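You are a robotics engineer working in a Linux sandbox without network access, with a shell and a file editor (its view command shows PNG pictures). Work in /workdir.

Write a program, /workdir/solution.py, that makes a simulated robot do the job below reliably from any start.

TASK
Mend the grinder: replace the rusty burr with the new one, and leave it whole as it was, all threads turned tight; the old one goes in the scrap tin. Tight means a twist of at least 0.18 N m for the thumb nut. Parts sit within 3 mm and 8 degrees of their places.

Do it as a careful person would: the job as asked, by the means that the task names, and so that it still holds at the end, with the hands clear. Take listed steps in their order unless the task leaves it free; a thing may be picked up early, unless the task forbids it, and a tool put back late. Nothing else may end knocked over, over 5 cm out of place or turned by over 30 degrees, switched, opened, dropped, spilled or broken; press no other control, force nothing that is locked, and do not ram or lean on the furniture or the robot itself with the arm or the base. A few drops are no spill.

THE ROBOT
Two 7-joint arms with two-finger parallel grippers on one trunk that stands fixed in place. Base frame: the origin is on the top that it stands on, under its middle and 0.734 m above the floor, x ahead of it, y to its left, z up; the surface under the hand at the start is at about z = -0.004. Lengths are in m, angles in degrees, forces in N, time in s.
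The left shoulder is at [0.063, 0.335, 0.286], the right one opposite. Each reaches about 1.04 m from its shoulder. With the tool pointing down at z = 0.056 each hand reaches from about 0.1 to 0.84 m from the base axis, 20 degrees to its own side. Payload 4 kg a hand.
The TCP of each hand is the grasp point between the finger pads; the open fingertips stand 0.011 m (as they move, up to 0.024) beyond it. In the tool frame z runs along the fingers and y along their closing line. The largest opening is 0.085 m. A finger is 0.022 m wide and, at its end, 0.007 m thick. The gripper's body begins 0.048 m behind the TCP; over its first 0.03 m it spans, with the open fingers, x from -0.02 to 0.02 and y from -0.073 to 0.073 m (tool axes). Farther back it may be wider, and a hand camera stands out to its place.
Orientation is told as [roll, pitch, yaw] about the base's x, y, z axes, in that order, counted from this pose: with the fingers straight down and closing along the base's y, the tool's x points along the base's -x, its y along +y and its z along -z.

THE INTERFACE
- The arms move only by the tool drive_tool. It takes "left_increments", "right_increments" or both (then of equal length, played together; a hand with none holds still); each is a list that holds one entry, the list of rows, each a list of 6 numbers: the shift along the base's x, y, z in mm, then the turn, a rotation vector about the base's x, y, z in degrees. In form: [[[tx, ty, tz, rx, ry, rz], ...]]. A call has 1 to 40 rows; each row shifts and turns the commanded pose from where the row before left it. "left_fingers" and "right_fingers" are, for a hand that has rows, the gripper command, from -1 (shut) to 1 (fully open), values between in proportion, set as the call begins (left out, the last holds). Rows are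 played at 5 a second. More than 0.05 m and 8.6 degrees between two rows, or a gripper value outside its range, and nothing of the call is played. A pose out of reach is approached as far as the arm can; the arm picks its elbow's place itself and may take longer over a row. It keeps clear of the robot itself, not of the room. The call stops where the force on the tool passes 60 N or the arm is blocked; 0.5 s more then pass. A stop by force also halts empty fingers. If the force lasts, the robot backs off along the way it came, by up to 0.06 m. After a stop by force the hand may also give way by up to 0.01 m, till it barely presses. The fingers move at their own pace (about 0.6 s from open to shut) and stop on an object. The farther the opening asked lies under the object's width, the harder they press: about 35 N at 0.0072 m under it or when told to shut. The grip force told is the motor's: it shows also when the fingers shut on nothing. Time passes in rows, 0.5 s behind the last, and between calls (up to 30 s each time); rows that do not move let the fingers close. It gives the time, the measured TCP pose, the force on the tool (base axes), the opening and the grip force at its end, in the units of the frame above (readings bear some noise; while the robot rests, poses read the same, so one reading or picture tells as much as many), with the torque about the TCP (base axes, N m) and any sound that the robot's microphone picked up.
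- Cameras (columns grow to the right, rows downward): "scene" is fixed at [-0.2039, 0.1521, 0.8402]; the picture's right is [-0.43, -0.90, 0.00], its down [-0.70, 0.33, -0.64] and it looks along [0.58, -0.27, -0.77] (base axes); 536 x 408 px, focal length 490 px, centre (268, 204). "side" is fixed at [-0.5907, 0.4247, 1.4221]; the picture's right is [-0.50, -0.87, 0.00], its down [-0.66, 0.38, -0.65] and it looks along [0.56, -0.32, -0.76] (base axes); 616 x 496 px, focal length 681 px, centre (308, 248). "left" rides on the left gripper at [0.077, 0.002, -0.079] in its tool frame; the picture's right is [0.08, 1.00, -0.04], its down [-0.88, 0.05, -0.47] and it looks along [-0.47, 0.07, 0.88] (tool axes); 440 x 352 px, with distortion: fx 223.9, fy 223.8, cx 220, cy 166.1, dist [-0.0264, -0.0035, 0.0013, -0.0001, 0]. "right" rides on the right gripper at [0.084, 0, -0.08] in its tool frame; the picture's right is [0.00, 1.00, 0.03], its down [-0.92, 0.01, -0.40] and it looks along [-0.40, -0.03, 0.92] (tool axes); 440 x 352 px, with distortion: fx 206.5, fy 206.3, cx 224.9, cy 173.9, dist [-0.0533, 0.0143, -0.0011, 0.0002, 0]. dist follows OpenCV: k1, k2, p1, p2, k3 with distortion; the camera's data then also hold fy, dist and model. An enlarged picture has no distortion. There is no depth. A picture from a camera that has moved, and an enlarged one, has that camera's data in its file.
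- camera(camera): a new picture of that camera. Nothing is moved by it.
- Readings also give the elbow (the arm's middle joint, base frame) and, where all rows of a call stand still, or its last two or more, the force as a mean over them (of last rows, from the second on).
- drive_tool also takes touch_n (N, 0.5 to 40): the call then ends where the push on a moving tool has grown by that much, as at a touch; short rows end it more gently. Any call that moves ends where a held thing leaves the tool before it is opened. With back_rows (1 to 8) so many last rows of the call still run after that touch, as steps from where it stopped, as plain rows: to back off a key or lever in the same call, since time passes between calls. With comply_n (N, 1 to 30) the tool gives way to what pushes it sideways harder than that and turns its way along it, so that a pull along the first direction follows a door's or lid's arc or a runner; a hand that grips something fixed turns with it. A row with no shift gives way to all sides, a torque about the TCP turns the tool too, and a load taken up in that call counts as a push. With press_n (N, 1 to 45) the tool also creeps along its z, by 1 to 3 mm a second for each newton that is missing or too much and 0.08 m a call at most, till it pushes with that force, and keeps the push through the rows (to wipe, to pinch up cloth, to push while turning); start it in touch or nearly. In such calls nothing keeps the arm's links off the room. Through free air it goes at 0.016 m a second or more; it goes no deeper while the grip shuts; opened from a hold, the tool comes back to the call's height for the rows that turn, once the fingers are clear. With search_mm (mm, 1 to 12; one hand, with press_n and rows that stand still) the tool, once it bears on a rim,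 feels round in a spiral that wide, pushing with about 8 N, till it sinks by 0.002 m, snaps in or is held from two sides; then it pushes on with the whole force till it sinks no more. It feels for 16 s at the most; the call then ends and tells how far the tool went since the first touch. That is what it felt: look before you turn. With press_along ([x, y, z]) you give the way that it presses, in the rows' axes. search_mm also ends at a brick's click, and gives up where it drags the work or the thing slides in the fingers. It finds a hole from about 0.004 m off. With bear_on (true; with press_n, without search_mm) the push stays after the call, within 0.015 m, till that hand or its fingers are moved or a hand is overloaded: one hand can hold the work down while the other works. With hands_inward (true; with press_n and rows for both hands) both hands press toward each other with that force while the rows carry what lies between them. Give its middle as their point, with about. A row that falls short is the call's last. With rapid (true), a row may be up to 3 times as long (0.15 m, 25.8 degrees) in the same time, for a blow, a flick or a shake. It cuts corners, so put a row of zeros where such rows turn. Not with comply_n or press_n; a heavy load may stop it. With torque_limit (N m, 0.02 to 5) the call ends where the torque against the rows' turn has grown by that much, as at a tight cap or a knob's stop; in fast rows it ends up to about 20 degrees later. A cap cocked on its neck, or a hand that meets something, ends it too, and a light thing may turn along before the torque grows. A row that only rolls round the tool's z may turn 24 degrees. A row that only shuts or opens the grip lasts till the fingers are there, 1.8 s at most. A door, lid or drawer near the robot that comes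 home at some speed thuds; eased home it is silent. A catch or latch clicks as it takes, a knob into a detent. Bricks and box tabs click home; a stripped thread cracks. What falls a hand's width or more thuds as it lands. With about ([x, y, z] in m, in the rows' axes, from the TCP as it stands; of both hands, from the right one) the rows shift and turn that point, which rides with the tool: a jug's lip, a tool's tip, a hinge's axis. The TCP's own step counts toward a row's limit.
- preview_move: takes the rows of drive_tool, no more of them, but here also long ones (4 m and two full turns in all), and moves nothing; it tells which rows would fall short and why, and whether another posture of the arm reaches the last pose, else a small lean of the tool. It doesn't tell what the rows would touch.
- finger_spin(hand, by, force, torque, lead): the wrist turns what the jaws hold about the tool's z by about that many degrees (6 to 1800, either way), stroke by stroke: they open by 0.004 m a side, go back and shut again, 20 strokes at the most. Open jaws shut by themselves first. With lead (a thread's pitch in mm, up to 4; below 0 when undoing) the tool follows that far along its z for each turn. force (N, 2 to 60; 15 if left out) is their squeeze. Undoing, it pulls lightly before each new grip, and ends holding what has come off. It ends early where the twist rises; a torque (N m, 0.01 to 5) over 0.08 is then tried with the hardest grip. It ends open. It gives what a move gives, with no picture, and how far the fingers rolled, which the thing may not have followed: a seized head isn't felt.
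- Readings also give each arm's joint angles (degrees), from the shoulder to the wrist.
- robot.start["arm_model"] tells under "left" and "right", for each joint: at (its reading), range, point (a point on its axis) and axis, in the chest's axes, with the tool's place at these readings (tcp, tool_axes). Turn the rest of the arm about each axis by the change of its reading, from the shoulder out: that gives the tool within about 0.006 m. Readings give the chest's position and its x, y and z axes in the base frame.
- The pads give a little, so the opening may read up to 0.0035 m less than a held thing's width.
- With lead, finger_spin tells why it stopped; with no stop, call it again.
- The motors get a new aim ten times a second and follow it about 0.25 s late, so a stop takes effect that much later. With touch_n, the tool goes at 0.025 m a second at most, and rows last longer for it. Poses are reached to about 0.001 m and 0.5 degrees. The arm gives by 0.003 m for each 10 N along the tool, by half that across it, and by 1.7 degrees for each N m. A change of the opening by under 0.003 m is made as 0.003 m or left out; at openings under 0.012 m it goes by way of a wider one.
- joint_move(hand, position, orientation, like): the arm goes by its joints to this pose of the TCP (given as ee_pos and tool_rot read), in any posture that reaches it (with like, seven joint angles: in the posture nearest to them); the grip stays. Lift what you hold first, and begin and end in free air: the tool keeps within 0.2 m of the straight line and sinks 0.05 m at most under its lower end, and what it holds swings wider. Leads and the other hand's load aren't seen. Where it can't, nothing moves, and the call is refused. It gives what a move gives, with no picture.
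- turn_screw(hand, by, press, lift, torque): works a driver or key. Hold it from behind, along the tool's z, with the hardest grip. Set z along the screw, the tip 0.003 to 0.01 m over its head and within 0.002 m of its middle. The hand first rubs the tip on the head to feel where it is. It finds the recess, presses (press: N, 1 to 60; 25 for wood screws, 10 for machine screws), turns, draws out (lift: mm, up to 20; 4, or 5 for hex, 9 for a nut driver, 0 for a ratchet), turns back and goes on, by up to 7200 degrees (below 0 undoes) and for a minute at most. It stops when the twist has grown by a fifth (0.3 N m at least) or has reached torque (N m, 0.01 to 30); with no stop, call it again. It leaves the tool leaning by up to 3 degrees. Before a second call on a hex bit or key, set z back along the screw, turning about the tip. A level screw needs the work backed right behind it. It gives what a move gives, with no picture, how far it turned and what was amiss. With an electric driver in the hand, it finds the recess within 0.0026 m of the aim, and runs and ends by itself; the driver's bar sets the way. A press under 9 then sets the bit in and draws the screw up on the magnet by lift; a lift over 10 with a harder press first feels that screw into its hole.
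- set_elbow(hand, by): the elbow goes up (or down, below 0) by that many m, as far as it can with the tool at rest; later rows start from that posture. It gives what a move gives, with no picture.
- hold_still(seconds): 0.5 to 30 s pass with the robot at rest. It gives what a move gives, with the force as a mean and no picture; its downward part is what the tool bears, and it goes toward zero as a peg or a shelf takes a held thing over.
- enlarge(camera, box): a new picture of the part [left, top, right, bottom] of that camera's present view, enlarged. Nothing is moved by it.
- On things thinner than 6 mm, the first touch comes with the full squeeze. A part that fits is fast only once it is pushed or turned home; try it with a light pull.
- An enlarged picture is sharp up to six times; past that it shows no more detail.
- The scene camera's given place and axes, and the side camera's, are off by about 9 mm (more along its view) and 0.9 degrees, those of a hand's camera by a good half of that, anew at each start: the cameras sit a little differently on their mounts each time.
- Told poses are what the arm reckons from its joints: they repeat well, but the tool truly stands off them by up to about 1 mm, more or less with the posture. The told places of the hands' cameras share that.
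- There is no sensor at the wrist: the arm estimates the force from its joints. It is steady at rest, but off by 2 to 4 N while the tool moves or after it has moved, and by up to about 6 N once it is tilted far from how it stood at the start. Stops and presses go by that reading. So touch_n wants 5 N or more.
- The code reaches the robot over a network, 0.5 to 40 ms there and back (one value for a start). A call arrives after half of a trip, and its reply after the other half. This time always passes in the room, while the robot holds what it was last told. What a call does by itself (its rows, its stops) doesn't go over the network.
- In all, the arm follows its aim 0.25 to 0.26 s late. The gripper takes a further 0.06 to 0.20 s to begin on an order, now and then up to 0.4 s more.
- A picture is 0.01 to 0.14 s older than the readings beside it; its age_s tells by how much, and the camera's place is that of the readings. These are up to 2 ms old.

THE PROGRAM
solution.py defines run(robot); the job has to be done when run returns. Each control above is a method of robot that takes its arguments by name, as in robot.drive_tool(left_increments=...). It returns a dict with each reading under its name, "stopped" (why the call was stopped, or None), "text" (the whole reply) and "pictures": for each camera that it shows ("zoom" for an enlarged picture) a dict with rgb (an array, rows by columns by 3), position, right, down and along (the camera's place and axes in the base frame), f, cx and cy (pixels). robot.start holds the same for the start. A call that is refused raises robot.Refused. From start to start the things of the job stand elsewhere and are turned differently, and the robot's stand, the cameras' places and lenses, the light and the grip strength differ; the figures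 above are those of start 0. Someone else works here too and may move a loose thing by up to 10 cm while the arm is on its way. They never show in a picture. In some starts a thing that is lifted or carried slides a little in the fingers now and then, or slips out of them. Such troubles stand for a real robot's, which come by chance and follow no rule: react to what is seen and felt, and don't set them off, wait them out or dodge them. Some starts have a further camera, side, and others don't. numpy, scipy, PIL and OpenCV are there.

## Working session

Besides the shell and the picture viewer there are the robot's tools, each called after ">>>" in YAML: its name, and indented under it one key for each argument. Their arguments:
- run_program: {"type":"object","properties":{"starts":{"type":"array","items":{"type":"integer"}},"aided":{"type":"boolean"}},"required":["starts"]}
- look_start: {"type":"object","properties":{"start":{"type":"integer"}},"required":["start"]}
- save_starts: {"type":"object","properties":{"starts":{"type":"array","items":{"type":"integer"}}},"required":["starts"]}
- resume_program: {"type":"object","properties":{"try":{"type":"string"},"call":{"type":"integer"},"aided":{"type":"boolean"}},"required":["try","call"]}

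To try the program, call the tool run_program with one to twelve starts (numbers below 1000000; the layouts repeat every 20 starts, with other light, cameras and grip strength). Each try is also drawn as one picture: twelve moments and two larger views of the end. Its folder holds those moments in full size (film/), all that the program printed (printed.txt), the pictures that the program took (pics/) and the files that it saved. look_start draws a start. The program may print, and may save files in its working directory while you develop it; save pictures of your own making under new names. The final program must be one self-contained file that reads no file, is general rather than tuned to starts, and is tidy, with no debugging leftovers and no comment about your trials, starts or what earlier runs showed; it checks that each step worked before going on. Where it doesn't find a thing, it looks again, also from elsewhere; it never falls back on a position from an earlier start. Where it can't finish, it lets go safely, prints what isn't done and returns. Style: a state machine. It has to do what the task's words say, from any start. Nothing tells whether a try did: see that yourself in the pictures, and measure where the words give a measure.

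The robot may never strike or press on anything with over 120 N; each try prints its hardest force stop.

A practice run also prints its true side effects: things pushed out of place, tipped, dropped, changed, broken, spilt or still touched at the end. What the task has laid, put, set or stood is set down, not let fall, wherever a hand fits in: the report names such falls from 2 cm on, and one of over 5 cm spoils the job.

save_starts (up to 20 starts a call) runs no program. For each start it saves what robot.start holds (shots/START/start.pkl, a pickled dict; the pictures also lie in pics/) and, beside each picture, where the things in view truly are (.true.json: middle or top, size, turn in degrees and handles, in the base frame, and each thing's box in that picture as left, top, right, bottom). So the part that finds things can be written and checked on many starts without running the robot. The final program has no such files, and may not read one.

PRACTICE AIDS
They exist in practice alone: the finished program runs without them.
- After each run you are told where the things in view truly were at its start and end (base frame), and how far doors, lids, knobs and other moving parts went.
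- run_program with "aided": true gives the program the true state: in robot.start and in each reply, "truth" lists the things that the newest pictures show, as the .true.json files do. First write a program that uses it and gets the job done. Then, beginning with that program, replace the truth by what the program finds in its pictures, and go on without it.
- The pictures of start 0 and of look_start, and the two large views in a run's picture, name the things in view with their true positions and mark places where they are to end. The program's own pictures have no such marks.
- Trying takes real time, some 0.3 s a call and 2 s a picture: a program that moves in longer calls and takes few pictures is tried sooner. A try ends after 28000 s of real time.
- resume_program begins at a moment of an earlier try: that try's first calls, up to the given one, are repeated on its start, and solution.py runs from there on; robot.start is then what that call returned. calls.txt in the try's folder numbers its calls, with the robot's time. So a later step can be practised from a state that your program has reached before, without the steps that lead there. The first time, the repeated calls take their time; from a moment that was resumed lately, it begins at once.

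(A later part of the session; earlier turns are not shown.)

```bash
cd /workdir && cat src/20_vision.py
```

```text
# ---------------------------------------------------------------- vision

LIKELY = 0.43  # the share of a part's edges that shows that it is where it is expected
DISTINCT = 0.15  # the least contrast in colour that a part has with what is round it
SURE = 0.9  # the sum of the two that shows a part anywhere


class Body:
    """A shape at a pose and a scale."""

    def __init__(self, shape, frame, scale=1.0):
        self.shape, self.frame, self.scale = shape, frame, scale

    def local(self, points):
        return carry(inverse(self.frame), points) / self.scale

    def holds(self, points):
        points = self.local(points)
        return np.any([solid.holds(points) for solid in self.shape], 0)

    def distance(self, points):
        points = self.local(points)
        return np.min([solid.distance(points) for solid in self.shape], 0) * self.scale

    def corners(self):
        return carry(self.frame, np.vstack([solid.corners() for solid in self.shape]) * self.scale)

    @property
    def at(self):
        return self.frame[:3, 3]

    @property
    def middle(self):
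        corners = self.corners()
        return (corners.min(0) + corners.max(0)) / 2

    @property
    def radius(self):
        return norm(self.corners() - self.middle).max()

    @property
    def bottom(self):
        return self.corners()[:, 2].min()

    @property
    def top(self):
        return self.corners()[:, 2].max()

    def moved(self, frame):
        return Body(self.shape, frame, self.scale)

    def resting(self, axes):
        """The pose with these axes in which the body rests on the origin."""
        body = self.moved(pose(axes=axes))
        return pose(-np.r_[body.middle[:2], body.bottom], axes)

    def edges(self, eye, others=(), step=1.2 * MM):
        """The points and directions of the edges that an eye sees past the other bodies."""
        found = [edge for solid in self.shape for edge in solid.edges(self.local(eye), step)]
        points = carry(self.frame, np.vstack([edge[0] for edge in found]) * self.scale)
        along = np.vstack([edge[1] for edge in found]) @ self.frame[:3, :3].T
        for body in (self, *others):
            rays = points[:, None] + unit(eye - points)[:, None] * np.geomspace(0.6 * MM, 0.1, 50)[:, None]
            seen = ~body.holds(rays).any(1)
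            points, along = points[seen], along[seen]
        return points, along


class View:
    """An undistorted picture.  It shares with its camera fix, the mount's correction (a shift,
    then a turn in rad), and white, the colour cast."""

    def __init__(self, picture, fix, white=1.0, fingers=()):
        self.rgb, self.f = picture["rgb"], picture["f"]
        self.fix, self.white, self.fingers = fix, white, list(fingers)
        self.centre = np.array([picture["cx"], picture["cy"]]) - 0.5
        self.size = np.array(self.rgb.shape[1::-1])
        self.told = pose(picture["position"], np.array([picture[k] for k in ("right", "down", "along")]).T)

    @property
    def frame(self):
        return self.told @ pose(self.fix[:3], Rotation.from_rotvec(-self.fix[3:]).as_matrix())

    @property
    def eye(self):
        return self.frame[:3, 3]

    def project(self, points):
        points = carry(inverse(self.frame), points)
        return points[..., :2] / np.maximum(points[..., 2:], 1e-3) * self.f + self.centre

    def onto(self, pixels, height):
        """Where the pixels' rays meet a level plane."""
        flat = (np.asarray(pixels, float) - self.centre) / self.f
        rays = np.concatenate([flat, np.ones_like(flat[..., :1])], -1) @ self.frame[:3, :3].T
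        return self.eye + rays * (height - self.eye[2]) / np.minimum(rays[..., 2:], -1e-3)

    def shows(self, pixels, border=2):
        return np.all((pixels >= border) & (pixels < self.size - 1 - border), -1)

    def normals(self, points, along):
        return unit(self.project(points + 1e-4 * along) - self.project(points))[:, ::-1] * [1, -1]

    def sample(self, image, points):
        """The image's values where the points are seen, and which of them are in the picture."""
        pixels = self.project(points)
        u, v = np.moveaxis(np.clip(np.round(pixels), 0, self.size - 1).astype(int), -1, 0)
        return image[v, u], self.shows(pixels)

    def covered(self, bodies):
        """The mask of the pixels that these bodies take up."""
        mask = np.zeros(self.rgb.shape[:2], np.uint8)
        for body in bodies:
            for piece in (piece for solid in body.shape for piece in solid.pieces):
                corners = carry(body.frame, piece * body.scale)
                pixels = np.clip(self.project(corners), -20000, 20000).round().astype(np.int32)
                if np.all((corners - self.eye) @ self.frame[:3, 2] > 0.01):
                    cv2.fillConvexPoly(mask, cv2.convexHull(pixels), 1)
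        return mask

    def free_of(self, bodies):
        """Which pixels lie well outside these bodies and the fingers."""
        return cv2.dilate(self.covered([*bodies, *self.fingers]), np.ones((9, 9))) == 0

    @property
    def colours(self):
        return cv2.blur((self.rgb / self.white).astype(np.float32), (3, 3))

    @cached_property
    def smooth(self):
        return cv2.GaussianBlur(np.sqrt((self.rgb.astype(np.float32) + 10) * 245), (0, 0), 0.9)

    @cached_property
    def slopes(self):
        dx, dy = (cv2.Sobel(self.smooth, cv2.CV_32F, *order) for order in ((1, 0), (0, 1)))
        channel = np.hypot(dx, dy).argmax(2)[..., None]
        return [np.take_along_axis(slope, channel, 2)[..., 0] for slope in (dx, dy)]

    @cached_property
    def grain(self):
        """The slope, in grey levels a pixel, that grain and wood figure reach."""
        return max(1.2, 2.5 * np.percentile(np.hypot(*self.slopes), 35) / 8)

    @cached_property
    def edge_distance(self):
        """For each of eight directions, the pixels' distance from the nearest such edge."""
        dx, dy = self.slopes
        edge = cv2.Canny(dx.astype(np.int16), dy.astype(np.int16), 8 * self.grain, 16 * self.grain,
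                         L2gradient=True) > 0
        angle = np.degrees(np.arctan2(dy, dx))
        return np.array([cv2.distanceTransform((~edge | (abs(wrap(angle - 22.5 * k, 180)) > 22)).astype(np.uint8),
                                               cv2.DIST_L2, 3) for k in range(8)])

    def match(self, body, shifts, slack, others=(), step=2.5 * MM):
        """How well the body's edges lie on the picture's, from 0 to 1, for each shift."""
        points, along = body.edges(self.eye, [*others, *self.fingers], step)
        if len(points) < 8:
            return np.zeros(len(shifts))
        normals = self.normals(points, along)
        kind = np.round(bearing(normals.T) / 22.5).astype(int) % 8
        slack = max(1.8, slack * self.f / norm(body.frame[:3, 3] - self.eye))
        scores = []
        for some in np.array_split(shifts, len(shifts) // 4000 + 1):
            pixels = self.project(points + some[:, None])
            u, v = np.clip(np.round(pixels), 0, self.size - 1).astype(int).transpose(2, 0, 1)
            near = np.maximum(0, 1 - self.edge_distance[kind, v, u] / slack)
            scores.append((near * self.shows(pixels)).mean(1))
        return np.concatenate(scores)

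    def edge_offsets(self, pixels, normals, reach):
        """The distance along each normal to the best edge, and whether there is one."""
        steps = span(reach + 1, 0.5)
        u, v = (pixels[:, None] + steps[:, None] * normals[:, None]).astype(np.float32).transpose(2, 0, 1)
        dx, dy = (cv2.remap(slope, u, v, cv2.INTER_CUBIC) / 8 for slope in self.slopes)
        across = abs(dx * normals[:, :1] + dy * normals[:, 1:])
        before, here, after = across[:, :-2], across[:, 1:-1], across[:, 2:]
        peak = (here >= before) & (here > after) & (here > self.grain) & (here > 0.8 * np.hypot(dx, dy)[:, 1:-1])
        worth = peak * np.sqrt(here) * np.exp(-(steps[1:-1] / reach) ** 2)
        best = np.arange(len(pixels)), worth.argmax(1)
        fine = 0.25 * (after - before)[best] / np.maximum((2 * here - before - after)[best], 1e-6)
        return steps[1:-1][best[1]] + fine, peak[best] & self.shows(pixels)

    def slide(self, body, half, others=(), ways=(X, Y), rounds=6):
        """Shift the body along these ways to where its edges match best; give how well they do."""
        step = max(half / 7, 0.5 * MM)
        for _ in range(rounds):
            shifts = grid(*[span(half, step)] * len(ways)) @ np.array(ways)
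            scores = self.match(body, shifts, max(1.5 * step, MM), others)
            body.frame = shifted(body.frame, shifts[scores.argmax()])
            if step < 0.7 * MM:
                break
            half, step = 2 * step, max(step / 2.5, 0.5 * MM)
        return scores.max()

    def best_of(self, bodies, half, others=(), ways=(X, Y)):
        """The one of the bodies that slides to the best match."""
        if len(bodies) > 15 and half > 0.01:
            bodies, half = sorted(bodies, key=lambda body: -self.slide(body, half, (), ways, 1))[:6], half / 3
        return max(bodies, key=lambda body: self.slide(body, half, others, ways))

    def fit(self, body, shifts, turns=(), others=()):
        """Fit the body closely to the picture's edges; give the share of its edges that are there.

        It may move along the vectors shifts and turn about the vectors turns, by about their lengths.
        """
        freedom = np.array([[*v, 0, 0, 0] for v in shifts] + [[0, 0, 0, *np.radians(v)] for v in turns]).T
        total, share = np.zeros(freedom.shape[1]), 0.0
        blur = max(1.2, 0.35 * MM * self.f / norm(body.middle - self.eye))
        for reach in blur * np.array([4.5, 3, 3, 2, 1.6, 1.6]):
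            points, along = body.edges(self.eye, [*others, *self.fingers])
            if len(points) < 12:
                return 0.0
            normals, pixels = self.normals(points, along), self.project(points)
            gaps, found = self.edge_offsets(pixels, normals, reach)
            seen, middle = carry(inverse(self.frame), points), points.mean(0)
            pull = np.c_[normals, -(normals * seen[:, :2]).sum(1) / seen[:, 2]] * self.f / seen[:, 2:]
            pull = pull @ self.frame[:3, :3].T
            rows, gaps = np.c_[pull, np.cross(points - middle, pull)][found] @ freedom, gaps[found]
            step = np.zeros_like(total)
            for _ in range(5):
                weighted = rows.T / (1 + ((gaps - rows @ step) / (0.35 * reach)) ** 2) / blur ** 2
                step = np.linalg.solve(weighted @ rows + np.eye(len(step)), weighted @ gaps - total)
            total += step
            change = freedom @ step
            body.frame = shifted(turned(body.frame, np.degrees(change[3:]), middle), change[:3])
            share = (abs(gaps - rows @ step) < blur).sum() / max(self.shows(pixels).sum(), 0.7 * len(points))
        return share


def calibrate(views, body, point, sized):
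    """Correct a hand camera's mount so that all its views agree on where the body is.

    point is the best seen point of the body, in its own frame.  With sized, the body's scale
    and height are known.  Gives the views' remaining disagreement.
    """
    fix = views[0].fix
    guess = np.r_[carry(body.frame, point * body.scale), body.scale, np.zeros(6)]
    doubt = np.r_[0.1, 0.1, (0.5 * MM, 0.001) if sized else (0.02, 0.05), [6 * MM] * 3, [0.01] * 3]

    def misses(x):
        fix[:] = x[4:]
        seen = np.array([sight for _, sight in sights])
        gaps = seen - np.array([carry(inverse(view.frame), x[:3]) for view, _ in sights]) / x[3]
        depths = unit(seen) * (unit(seen) * gaps).sum(1, keepdims=True)
        return gaps - depths * (1 - body.radius / norm(seen))[:, None]

    for half in (0.025, 0.007, 0.001):
        sights = []
        for view in views:
            seen = body.moved(body.frame)
            view.slide(seen, half, ways=(*view.frame[:3, :2].T, unit(body.middle - view.eye)))
            if view.fit(seen, np.eye(3) * 0.01, np.eye(3) * (half > 0.01)) > LIKELY:
                sights.append((view, carry(inverse(view.frame) @ seen.frame, point * body.scale) / body.scale))
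        if len(sights) < max(3, len(views) - 1):
            return np.inf
        best = least_squares(lambda x: np.r_[misses(x).ravel() / (0.12 * MM), (x - guess) / doubt], guess,
                             x_scale=MM, loss="soft_l1", f_scale=2).x
        worst = norm(misses(best)).max()
        body.scale = best[3]
        body.frame = shifted(body.frame, best[:3] - carry(body.frame, point * body.scale))
    return worst
```

```bash
cd /workdir && cat src/25_find.py
```

```text
# ---------------------------------------------------------------- colours

TINTS = (40, 40, 10)
STEEL = [value * (1 - warmth * np.array([0, 0.4, 0.7])) for value, warmth in grid(range(40, 256, 4), span(0.2, 0.02) + 0.2)]


def white_of(views):
    """The colour that white has in one camera's pictures."""
    pixels = np.vstack([view.rgb[::3, ::3].reshape(-1, 3) for view in views]).astype(float)
    white = pixels[pixels.min(1) >= np.percentile(pixels.min(1), 96)].mean(0)
    return white / white.max()


def hsv(view):
    return cv2.split(cv2.cvtColor(view.colours / 255, cv2.COLOR_RGB2HSV))


def redness(view):
    hue, saturation, value = hsv(view)
    red = (abs(wrap(hue + 4)) < 14) & (saturation > 0.55) & (value > 0.15)
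    return cv2.morphologyEx(red.astype(np.uint8), cv2.MORPH_CLOSE, np.ones((5, 5)))


def outlines(mask):
    return cv2.findContours(mask.astype(np.uint8), cv2.RETR_EXTERNAL, cv2.CHAIN_APPROX_NONE)[0]


def find_leaflet(views, table):
    """The leaflet: its panel looks white from everywhere, and the space just round it does not."""
    masks = []
    for view in views:
        _, saturation, value = hsv(view)
        paper = ((saturation < 0.2) & (value > 0.4)).astype(np.uint8)
        paper = cv2.morphologyEx(paper, cv2.MORPH_CLOSE, np.ones((7, 7)))
        masks.append(cv2.drawContours(paper, outlines(paper), -1, 1, cv2.FILLED))
    cell, reach = 6 * MM, 1.2
    ticks = span(reach, cell)

    def whiteness(height):
        votes = [view.sample(mask, grid(ticks, ticks, [table + height])) for view, mask in zip(views, masks)]
        yes, seen = sum(white * shown for white, shown in votes), sum(shown * 1 for _, shown in votes)
        layer = np.clip((yes - 2.0 * (seen - yes)) / np.maximum(seen, 2), -1, 1).reshape(len(ticks), -1)
        return cv2.GaussianBlur(layer, (0, 0), 1.3)

    inner, ends = np.linspace(-0.195, 0.195, 7), np.array([-0.228, 0.228])
    probes = [(height, across, 0.572 * height, weight) for height in (0.015, 0.09, 0.17, 0.25)
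              for across, weight in ((inner, 1 / 56), (ends, -1 / 32))]
    probes += [(0.015, inner, -0.02, -1 / 56), (0.28, inner, 0.16, -1 / 56)]
    layers = {height: whiteness(height) for height in {probe[0] for probe in probes}}

    def best(places):
        score, (x, y, yaw) = np.zeros(len(places)), places.T
        cos, sin = np.cos(np.radians(yaw)), np.sin(np.radians(yaw))
        for height, across, back, weight in probes:
            for side in across:
                i, j = (np.clip(np.round((v + reach) / cell), 0, len(ticks) - 1).astype(int)
                        for v in (x + side * cos - back * sin, y + side * sin + back * cos))
                score += weight * layers[height][i, j]
        return places[score.argmax()], score.max()

    place, _ = best(grid(0.3 + span(0.6, 0.015), span(0.7, 0.015), np.arange(0, 360, 5)))
    place, score = best(place + grid(span(0.015, 0.003), span(0.015, 0.003), span(5, 1)))
    return Body(LEAFLET, upright([*place[:2], table], place[2])) if score > 0.48 else None


def find_tin(views, table):
    """The red patch that is most like a tin in size and outline."""
    found = []
    for view in views:
        for outline in outlines(redness(view)):
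            rim = view.onto(outline[:, 0], table + 0.02)[:, :2].astype(np.float32)
            middle, (a, b), yaw = cv2.minAreaRect(rim)
            if 0.085 < max(a, b) < 0.16 and 0.06 < min(a, b) < 0.125:
                slant = norm(view.eye[:2] - middle) / (view.eye[2] - table)
                merit = cv2.contourArea(rim) / (a * b) - 0.15 * slant - 0.2 * (not view.shows(outline[:, 0]).all())
                found.append((merit, Body(TIN, upright([*middle, table], yaw + 90 * (b > a)))))
    merit, tin = max(found, key=lambda entry: entry[0], default=(0, None))
    return tin if merit > 0.4 else None


def tints(rgb):
    """Each colour's cell among TINTS, which count steps of redness, yellowness and brightness."""
    red, green, blue = np.moveaxis(np.sqrt(rgb + 4), -1, 0)
    total = red + green + blue
    levels = 0.25 + 2.5 * (red - green) / total, 0.25 + 2.5 * (green - blue) / total, total / 50
    return np.ravel_multi_index([(level * n).astype(int) for level, n in zip(levels, TINTS)], TINTS, mode="clip")


def palette(rgb):
    """The share that each tint has among some colours."""
    counts = np.bincount(tints(rgb).ravel(), minlength=np.prod(TINTS)).reshape(TINTS)
    return gaussian_filter(counts / max(counts.sum(), 1), 0.8).ravel()


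def contrast(likeness, outline, free):
    """By how much the likeness is greater in an outline than just round it.  Only free pixels count."""
    wide = int(np.sqrt(outline.sum()) / 6) * 2 + 5
    inside = free & (outline > 0)
    band = free & (cv2.dilate(outline, np.ones((wide, wide))) > cv2.dilate(outline, np.ones((3, 3))))
    enough = min(inside.sum(), band.sum()) > 0.2 * outline.sum()
    return likeness[inside].mean() - likeness[band].mean() if enough else 0.0


def hot_spots(view, heat, height, radius, count):
    """The places at that height where a patch of that radius stands out most in heat, a map of the view."""
    size = np.clip(radius * view.f / (view.eye[2] - height), 3, 80)
    heat = cv2.GaussianBlur(heat.astype(np.float32), (0, 0), 0.6 * size, borderType=cv2.BORDER_CONSTANT)
    heat -= cv2.blur(heat, (int(5 * size),) * 2)
    v, u = np.nonzero((heat == cv2.dilate(heat, np.ones((int(size) | 1,) * 2))) & (heat > 0.025))
    spots = view.onto(np.c_[u, v][np.argsort(-heat[v, u])], height)
    return list(spots[norm(spots[:, :2] - [0.3, 0]) < 0.7][:count])
```

```bash
cd /workdir && cat src/30_arm.py
```

```text
# ---------------------------------------------------------------- arms

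PAD = 0.016  # a part is gripped this far beyond the TCP
REST = np.zeros((2, 6))  # rows that let the arm come to rest


class Trouble(Exception):
    """A step did not work."""


class NoWay(Trouble):
    """A hand cannot get to a pose; it has not moved."""


class Limb(Body):
    """A part of the robot itself."""


def tool_pose(at, yaw, pitch=0.0, beyond=0.0):
    """The tool pose that has its point beyond the TCP at a place.  Pitch raises the camera."""
    axes = turn(Z, yaw) @ turn(Y, pitch) @ np.diag([-1, 1, -1])
    return pose(at - beyond * axes[:, 2], axes)


def heading(tool):
    return bearing(tool[:3, 1]) - 90


def straight(a, b, step=0.04):
    """Poses from a (left out) to b, each within one row of the last."""
    shift, twist = b[:3, 3] - a[:3, 3], turn_between(a, b)
    count = int(max(norm(shift) / step, norm(twist) / 8)) + 1
    return [pose(a[:3, 3] + shift * part, turn(twist, part) @ a[:3, :3]) for part in np.arange(1, count + 1) / count]


def rod(a, b, radius):
    end = norm(b - a) / MM + 45
    axes = Rotation.align_vectors([b - a], [Z])[0].as_matrix()
    return Limb([Lathe([(0, -45), (radius, -45), (radius, end), (0, end)], [], [])], pose(a, axes))


def fingers(opening):
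    """The fingers' shape in the tool frame."""
    half = opening / 2 / MM
    tip = 24.5 - 57 + np.sqrt(57 ** 2 - (half - 5) ** 2)
    return [Bar((-wide, half + inner, tip - back), (wide, half + outer, tip - front), yaw) for yaw in (0, 180)
            for wide, inner, outer, back, front in ((12, -0.3, 9, 40, -1), (9, 6, 16, 60, 10), (20, 4, 32, 75, 40))]


def hand_balls(opening):
    """Balls (x, y, z, radius) in the tool frame that cover fingers, body, camera and wrist."""
    half = opening / 2
    pairs = [(half + 0.004, 0.012, 0.013), (half + 0.006, -0.008, 0.014), (half + 0.016, -0.034, 0.022),
             (0.030 + half / 2, -0.064, 0.026)]
    return np.array([(0, side * y, z, radius) for y, z, radius in pairs for side in (-1, 1)]
                    + [(0, 0, -z, 0.046) for z in (0.10, 0.14, 0.18, 0.22, 0.26)]
                    + [(0.085, 0, -0.09, 0.034), (0.06, 0, -0.13, 0.036)])


class Arm:
    """One arm with its gripper and its hand camera."""

    def __init__(self, robot, side):
        self.robot, self.side, self.reading = robot, side, robot.start
        model = robot.start["arm_model"][side]
        joints = np.array(model["point"])
        self.shoulder = robot.start["chest position"] + np.r_[joints[0, :2], joints[1, 2]]
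        self.links = norm(np.diff([joints[1], joints[3], joints[5], model["tcp"]], axis=0))
        self.mirror = np.array([1, np.sign(self.shoulder[1]), 1])
        self.swing = np.sign(model["axis"][0][2])
        aside = self.mirror * [0.2, 0.6, 0.43]
        self.home = tool_pose(aside, self.easy_yaw(aside))
        self.fix, self.white, self.calibrated = np.zeros(6), np.ones(3), False
        self.snags = []  # poses at which the arm got stuck
        self.lens = View(robot.start["pictures"][side], self.fix)
        self.lens.told = inverse(self.tool) @ self.lens.told
        self.take(robot.start)

    # readings

    def take(self, reading):
        """Take over a reading after which the commanded pose, aim, is the measured one."""
        self.reading = reading
        self.aim, self.samples = self.tool, 1

    def read(self, name):
        return np.array(self.reading[f"{self.side}_{name}"])

    @property
    def tool(self):
        axes = Rotation.from_euler("xyz", self.read("tool_rot"), degrees=True).as_matrix()
        return pose(self.read("ee_pos"), axes @ np.diag([-1, 1, -1]))

    @property
    def opening(self):
        return float(self.read("gripper_width"))

    @property
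    def twist(self):
        return float(self.read("ft_torque")[2])

    @property
    def tangled(self):
        """Whether the shoulder or the wrist has bent over backward, or a joint is wound to its end."""
        angles = self.read("joint angles")
        return angles[5] < 0 or angles[1] < -15 and abs(angles[2]) > 90 or abs(angles[::2]).max() > 173

    def bodies(self):
        """This arm, as something for the other to keep clear of."""
        chain = [self.shoulder * [1, 1, 0], self.shoulder, self.read("elbow"),
                 carry(self.tool, -Z * self.links[2]), self.tool[:3, 3]]
        return [rod(*link) for link in zip(chain, chain[1:], (59, 59, 55, 50))]

    # pictures

    def picture(self, box):
        picture = self.robot.enlarge(camera=self.side, box=[int(edge) for edge in box])["pictures"]["zoom"]
        return View(picture, self.fix, self.white, [Body(fingers(self.opening), self.tool)])

    def look(self, body, margin):
        """An enlarged view of a body and a margin round it."""
        near = carry(inverse(self.tool), body.corners())[:, None] + margin * unit(grid(*[(-1, 0, 1)] * 3))
        pixels = np.clip(self.lens.project(near).reshape(-1, 2), 0, self.lens.size)
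        half = np.clip(np.max(np.ptp(pixels, axis=0) / self.lens.size), 0.18, 1) * self.lens.size / 2
        middle = np.clip((pixels.min(0) + pixels.max(0)) / 2, half, self.lens.size - half)
        return self.picture([*(middle - half), *(middle + half)])

    def look_round(self):
        """Two views that cover all that the fingers leave free."""
        return [self.picture(np.multiply(box, np.tile(self.lens.size, 2)))
                for box in ((0, 0, 0.6, 0.6), (0.4, 0, 1, 0.6))]

    # planning

    def easy_yaw(self, at):
        """The yaw with the wrist in the middle of its range: the camera faces the shoulder."""
        return bearing(at - self.shoulder) + 180

    def posture(self, tools, sway=0.0):
        """Elbow, wrist and the joints' least distance from their limits, with the elbow swayed so far from up."""
        upper, fore, hand = self.links
        ahead, along = tools[:, :3, 0], tools[:, :3, 2]
        wrist = tools[:, :3, 3] - hand * along
        far, out = norm(wrist - self.shoulder), unit(wrist - self.shoulder)
        cosine = np.clip((upper ** 2 + far ** 2 - fore ** 2) / (2 * upper * far), -1, 1)[:, None]
        up = Rotation.from_rotvec(out * sway, degrees=True).apply(unit(Z - out * out[:, 2:]))
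        elbow = self.shoulder + upper * (cosine * out + np.sqrt(1 - cosine ** 2) * up)
        forearm = unit(wrist - elbow)
        fold = np.degrees(np.arccos(np.clip((far ** 2 - upper ** 2 - fore ** 2) / (2 * upper * fore), -1, 1)))
        bend = np.degrees(np.arccos((forearm * along).sum(1)))
        roll = bearing([(forearm * ahead).sum(1), (forearm * tools[:, :3, 1]).sum(1)])
        snags = [norm((tools - snag)[:, :3, 3]) / MM + 90 * norm(ahead - snag[:3, 0]) - 30 for snag in self.snags]
        return elbow, wrist, np.min([fold - 15, 141 - fold, bend - 10, 114 - bend, (175 - abs(roll)) / 2, *snags,
                                     165 - abs(bearing(out.T)), (far * norm(out[:, :2]) - 0.15) / (3 * MM)], 0)

    def elbow_room(self, tools, bodies, sway):
        """For each tool pose, the gap between the swayed arm and the things that the robot does not dodge itself."""
        elbow, wrist, _ = self.posture(tools, sway)
        centres = np.vstack([np.linspace(wrist, elbow, 8), np.linspace(elbow, self.shoulder, 8)[1:-2]])
        gaps = [body.distance(centres).min(0) - 0.064 for body in bodies if not isinstance(body, Limb)]
        return np.min([np.ones(len(tools)), *gaps], 0)

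    def room(self, tools, opening, bodies, load=()):
        """For each tool pose, the gap between the bodies and the hand, its load and the arm."""
        elbow, wrist, _ = self.posture(tools)
        balls = np.vstack([hand_balls(opening), np.c_[np.reshape(load, (-1, 3)), np.zeros(len(load))]])
        centres = np.hstack([balls[:, :3] @ tools[:, :3, :3].transpose(0, 2, 1) + tools[:, None, :3, 3],
                             np.linspace(wrist, elbow, 7, axis=1)])
        gaps = np.min([body.distance(centres) - np.r_[balls[:, 3], [0.052] * 7] for body in bodies], (0, 2))
        return np.min([gaps, *(self.elbow_room(tools, bodies, sway) for sway in (-25, 25))], 0)

    def merit(self, tools, rise, opening, bodies):
        """How well the tool can go to each pose and straight up from it: under 0 not, 1 with ease."""
        tools = np.array([shifted(tool, Z * up) for tool in tools for up in np.linspace(0, rise, 4)])
        ease = np.array([self.posture(tools)[2] / 25, (self.room(tools, opening, bodies) - 0.003) / 0.03])
        ease = ease.reshape(2, -1, 4).min(2)
        return np.minimum(ease.min(0), 1) + 0.02 * np.clip(ease, 0, 3).sum(0) * (ease.min(0) > 0)

    def arc(self, a, b, height, bulge):
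        """Poses from over a to over b: round the shoulder, at that height at least, and within reach."""
        outs = [(tool[:3, 3] - self.shoulder)[:2] for tool in (a, b)]
        yaws = [bearing(out) + 180 + wrap(heading(tool) - bearing(out) - 180) for out, tool in zip(outs, (a, b))]
        leans = [pose(axes=turn(Z, -yaw) @ tool[:3, :3]) for yaw, tool in zip(yaws, (a, b))]
        ends = np.array([[bearing(out), norm(out), max(tool[2, 3], height) - self.shoulder[2], yaw]
                         for out, tool, yaw in zip(outs, (a, b), yaws)])
        count = int(max(*abs(ends[1] - ends[0]) / [3, 0.025, 0.025, 7], abs(bulge) / 0.01)) + 2
        for part in np.linspace(0, 1, count):
            angle, far, up, yaw = ends[0] + part * (ends[1] - ends[0])
            out, axes = turn(Z, angle)[:, 0], turn(Z, yaw) @ turn(turn_between(*leans), part) @ leans[0][:3, :3]
            at = (far + bulge * np.sin(np.pi * part)) * out + up * Z
            wrist = at - self.links[2] * axes[:, 2]
            beyond = norm(wrist[:2]) - np.sqrt(max((self.links[:2].sum() - 0.014) ** 2 - wrist[2] ** 2, 0))
            yield pose(self.shoulder + at - max(beyond, 0) * unit(wrist * [1, 1, 0]), axes)

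    def route(self, goal, bodies, load=()):
        """The lowest way up, across and down that is in reach and clear of the bodies."""
        start, routes = self.aim, []
        for height, bulge in itertools.product(np.arange(min(start[2, 3], goal[2, 3]), 0.48, 0.03), (0, 0.1, -0.1)):
            corners = [start, *self.arc(start, goal, height, bulge), goal]
            path = np.array([start] + [tool for a, b in zip(corners, corners[1:]) for tool in straight(a, b)])
            room, ease = self.room(path, self.opening, bodies, load), self.posture(path)[2]
            need = np.min([room[end] - 0.003 + 0.2 * norm(path[:, :2, 3] - path[end, :2, 3]) for end in (0, -1)], 0)
            if ease.min() > min(0, ease[0] - 1):
                routes.append(((room - np.minimum(need, 0.03)).min(), path[1:]))
                if routes[-1][0] > 0:
                    break
        spare, path = max(routes, key=lambda entry: entry[0], default=(-1, None))
        if spare < -0.018:
            raise NoWay("there is no clear way for the hand")
        return path

    # moves

    def drive(self, rows, opening=None, **options):
        """Play rows of shifts (m) and turns; give why they were stopped, if they were."""
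        if opening is not None:
            options[f"{self.side}_fingers"] = float(np.clip(opening / 0.0425 - 1, -1, 1))
        for some in np.split(np.array(rows), range(40, len(rows), 40)):
            options[f"{self.side}_increments"] = [(some / [MM, MM, MM, 1, 1, 1]).tolist()]
            self.reading = self.robot.drive_tool(**options)
            for row in some:
                self.aim = shifted(turned(self.aim, row[3:], self.aim[:3, 3]), row[:3])
            astray = norm((self.tool - self.aim)[:3, 3]) > 0.005 or norm(turn_between(self.tool, self.aim)) > 3
            if self.reading["stopped"] or astray or "press_n" in options:
                self.take(self.reading)
                return self.reading["stopped"] or "the hand did not follow"
        return None

    def follow(self, path, **options):
        path = [self.aim, *straight(self.aim, path[0]), *path[1:]]
        rows = [np.r_[b[:3, 3] - a[:3, 3], turn_between(a, b)] for a, b in zip(path, path[1:])]
        return self.drive([*rows, *REST], **options)

    def go(self, path, **options):
        """Follow a path through free air.  The poses reached scatter round the aim, which their mean corrects."""
        stopped = self.follow(path, **options)
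        if stopped:
            raise Trouble(stopped)
        shift, twist = (self.tool - self.aim)[:3, 3], turn_between(self.aim, self.tool)
        self.samples = min(self.samples + 1, 8) if norm(shift) < 1.6 * MM and norm(twist) < 1.2 else 1
        self.aim = shifted(turned(self.aim, twist / self.samples, self.aim[:3, 3]), shift / self.samples)

    def move(self, goal, step=0.03, **options):
        self.go(straight(self.aim, goal, step), **options)

    def rise(self, by, step=0.015, **options):
        self.move(shifted(self.aim, Z * by), step, **options)

    def feel(self, goal, step=0.002, force=6):
        """Move gently up or down; tell whether something was touched.  A touch leaves the aim on its line."""
        touched = bool(self.follow(straight(self.aim, goal, step), touch_n=force))
        if touched and norm((self.tool - goal)[:2, 3]) < 0.003 and norm(turn_between(self.tool, goal)) < 2:
            self.aim = shifted(goal, Z * (self.tool - goal)[2, 3])
        return touched

    def roll(self, angle, rise=0.0, step=23.5):
        """Turn about the tool's own axis, counterclockwise from above."""
        count = int(abs(angle) / step) + 1
        stopped = self.drive([np.r_[Z * rise, -self.aim[:3, 2] * angle] / count] * count)
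        if stopped:
            raise Trouble(stopped)

    def jaws(self, opening):
        self.drive(REST[:1], opening)

    def raise_elbow(self, sag):
        """Put the elbow up again if it has sunk by more than that."""
        if self.posture(self.tool[None])[0][0, 2] - self.read("elbow")[2] > sag:
            self.take(self.robot.set_elbow(hand=self.side, by=0.2))

    def travel(self, goal, bodies, load):
        """Go to a pose.  The elbow sways on the way: where that matters, stop often to put it up."""
        path = self.route(goal, bodies, load)
        free = all(min(self.posture(path, sway)[2].min(), self.elbow_room(path, bodies, sway).min()) > 0
                   for sway in span(75, 15))
        for leg in np.array_split(path, 1 if free else len(path) // 6 + 1):
            self.raise_elbow(0.12 if free else 0.035)
            opening = self.opening
            try:
                self.go(leg)
            except Trouble:
                if abs(self.opening - opening) < 0.003:
                    self.snags.append(self.tool)
                raise

    def stow(self):
        """Go home by the joints, into a posture with each of them near its middle."""
        at = self.home[:3, 3]
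        self.take(self.robot.joint_move(
            hand=self.side, position=at.tolist(), orientation=[0, 0, float(wrap(self.easy_yaw(at)))],
            like=[float(self.swing * bearing(at - self.shoulder)), 0, 0, 87, 0, 93, 0]))
```

```bash
cd /workdir && cat src/40_parts.py
```

```text
# ---------------------------------------------------------------- parts

SHAFT_TOP = 0.1883  # heights on the grinder count from the table, at scale 1
THREAD_PITCH = 1.0 * MM
FALLEN = 12  # the tilt from which on a part does not count as standing


class Grasp:
    """A way to hold a part: the tool's pose in the part's frame, the width between the pads,
    and the part's pose when it is set down on the origin."""

    def __init__(self, tool, width, rest=pose()):
        self.tool, self.width, self.opening, self.rest = tool, width, width + 0.015, rest
        self.retreat = pose(-Z * 0.055 * (width > 0.04))  # the hopper's cone overhangs fingers that hold its foot


class Part(Body):
    """A part of the grinder.  Its frame lies on its axis, at its foot.

    seat is the height of its foot on the grinder.  waists are the round places (x, z, width) where
    it can be gripped.  Standing, it is gripped by the first, with the tool at that pitch and at one
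    of its yaws.  It can rest at those tilts.  A lie is a turn about its x and then one about y: lies
    are those on a bare table, leans those against something.  It looks the same again after a turn
    by period (0: after any turn).  place is "grinder", "table", "case", "tin", "hand" or "lost".
    """

    yaws = range(0, 360, 15)
    leans = [(tilt, 0) for tilt in range(25, 350, 20)]

    def __init__(self, name, shape, seat, waists, tilts, pitch=0.0, period=0.0):
        super().__init__(shape, pose())
        self.name, self.seat, self.waists = name, seat * MM, np.array(waists) * MM
        self.pitch, self.period, self.tilts, self.lies = pitch, period, tilts, [(tilt, 0) for tilt in tilts]
        self.place, self.seat_yaw, self.palettes = "grinder", 0.0, []

    @property
    def fallen(self):
        return tilt_of(self.frame) > FALLEN

    def settle(self, frame):
        """Take over a measured pose.  Of the yaws that look alike, a standing part keeps the nearest."""
        if tilt_of(frame) <= FALLEN:
            change = wrap(yaw_of(frame) - yaw_of(self.frame), self.period) if self.period else 0
            frame = upright(frame[:3, 3], yaw_of(self.frame) + change)
        self.frame = frame

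    def learn_colours(self, view, frame):
        inside = cv2.erode(view.covered([self.moved(frame)]), np.ones((5, 5))) > 0
        self.palettes.append(palette(view.colours[inside & view.free_of([])]))

    def grasp(self, yaw):
        _, height, width = self.waists[0] * self.scale
        return Grasp(tool_pose(Z * height, yaw, self.pitch, PAD), width)

    def lying(self, at, lie):
        """Copies of the part that rest on a point in that lie, turned every way."""
        rest = self.resting(turn(Y, lie[1]) @ turn(X, lie[0]))
        yaws = np.arange(0, 360 if lie[0] % 180 else max(self.period, 1), 7.5 if self.period else 12)
        return [self.moved(upright(at, yaw) @ rest) for yaw in yaws]

    def turn_overs(self, floor):
        """Grasps of the fallen part, each with its worth: the nearer to upright it sets the part down,
        the deeper the part lies between the pads and the less the tool leans, the more."""
        axis, corners = self.frame[:3, 2], self.corners()
        yaws = bearing(axis) + np.arange(0, 360, 45 if tilt_of(self.frame) > 180 - FALLEN else 180)
        tilts = sorted({*span(24, 12), *self.tilts, *np.negative(self.tilts)}, key=abs)
        pitches = np.arange(-35, 64, 7)
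        for x, z, width in self.waists * self.scale:
            across = np.outer([-1, 1], width / 2 + np.array([0.002, 0.008, 0.014])).ravel()
            pads = grid(span(0.01, 0.01), across, [0.023, 0.016, 0.008, 0, -0.02])
            balls = np.vstack([hand_balls(width)[4:] + [0, 0, 0, 0.005], grid([-0.011, 0.011], [0], [0.024], [MM])])
            for yaw, pitch, out, aside in grid(yaws, pitches, (0, 0.0025, 0.005), span(0.004, 0.004)):
                tool = tool_pose(carry(self.frame, [x, 0, z]), yaw, pitch, PAD + out) @ pose(X * aside)
                centres, way_in = carry(tool, balls[:, :3]), carry(tool, pads)[:, None] + np.linspace(0, Z * 0.05, 26)
                if (centres[:, 2] - balls[:, 3]).min() < floor or self.holds(way_in).any():
                    continue
                lean = bearing([axis[2], axis @ turn(Z, yaw)[:, 0]])
                for tilt in tilts:
                    put = pitch + wrap(tilt - lean)
                    axes = turn(tool[:3, 1], put - pitch)
                    clear = (centres @ axes[2] - balls[:, 3]).min() > (corners @ axes[2]).min()
                    if clear and pitches[0] <= put <= pitches[-1]:
                        gain = 1 - abs(tilt) / 200 if abs(tilt) < abs(lean) - 2 * FALLEN or tilt == 0 else 0.2
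                        strain = (out + abs(aside) / 3) / 0.025 + ((pitch - 12) ** 2 + (put - 12) ** 2) / 140 ** 2
                        rest = self.resting(axes @ self.frame[:3, :3])
                        yield gain * (1 - strain), Grasp(inverse(self.frame) @ tool, width, rest)
                        break


class Crank(Part):
    yaws = 0, 180, -10, 10, 170, 190
    leans = [(180, 0), *itertools.product((0, 82, -82, 180), (-22, -11, 11, 22))]

    def __init__(self):
        super().__init__("crank", CRANK, 165, [(0, 10.5, 20), (80, 19.5, 21.5)], (0, 74, -74, 90, -90), period=360)
        self.lies.append((180, -13))

    def turn_overs(self, floor):
        """Upside down, it is taken by the hub and rolled far enough to sink on its side.  Right side
        up, it only has to be levelled."""
        tilt, yaw = tilt_of(self.frame), yaw_of(self.frame)
        if 30 < tilt < 145:
            yield from super().turn_overs(floor)
            return
        _, height, width = self.waists[0] * self.scale
        for way, roll in grid((0, 180), (-50, 50)):
            tool = tool_pose(carry(self.frame, Z * (height if tilt < 90 else 0.002)), yaw + way, 0, PAD)
            rolled = shifted(self.resting(turn(tool[:3, 0], roll) @ self.frame[:3, :3]), Z * 0.005)
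            yield 1.0, Grasp(inverse(self.frame) @ tool, width, pose() if tilt < 90 else rolled)


def grinder_parts():
    burr = dict(shape=BURR, seat=85, waists=[(0, 35.5, 17.2), (0, 31, 17.2), (0, 4, 34.6)], tilts=(0, 107, 180))
    return (Part("thumb nut", NUT, 176.5, [(0, 11.3, 24.6), (0, 13, 24.6), (0, 6, 24.6)], (0, 47, 90, 180)),
            Crank(),
            Part("hopper", HOPPER, 85, [(0, 68, 19.2), (0, 10, 49.6)], (0, 72, 145, 180), period=120),
            Part("rusty burr", pitch=30, **burr), Part("new burr", pitch=30, **burr))
```

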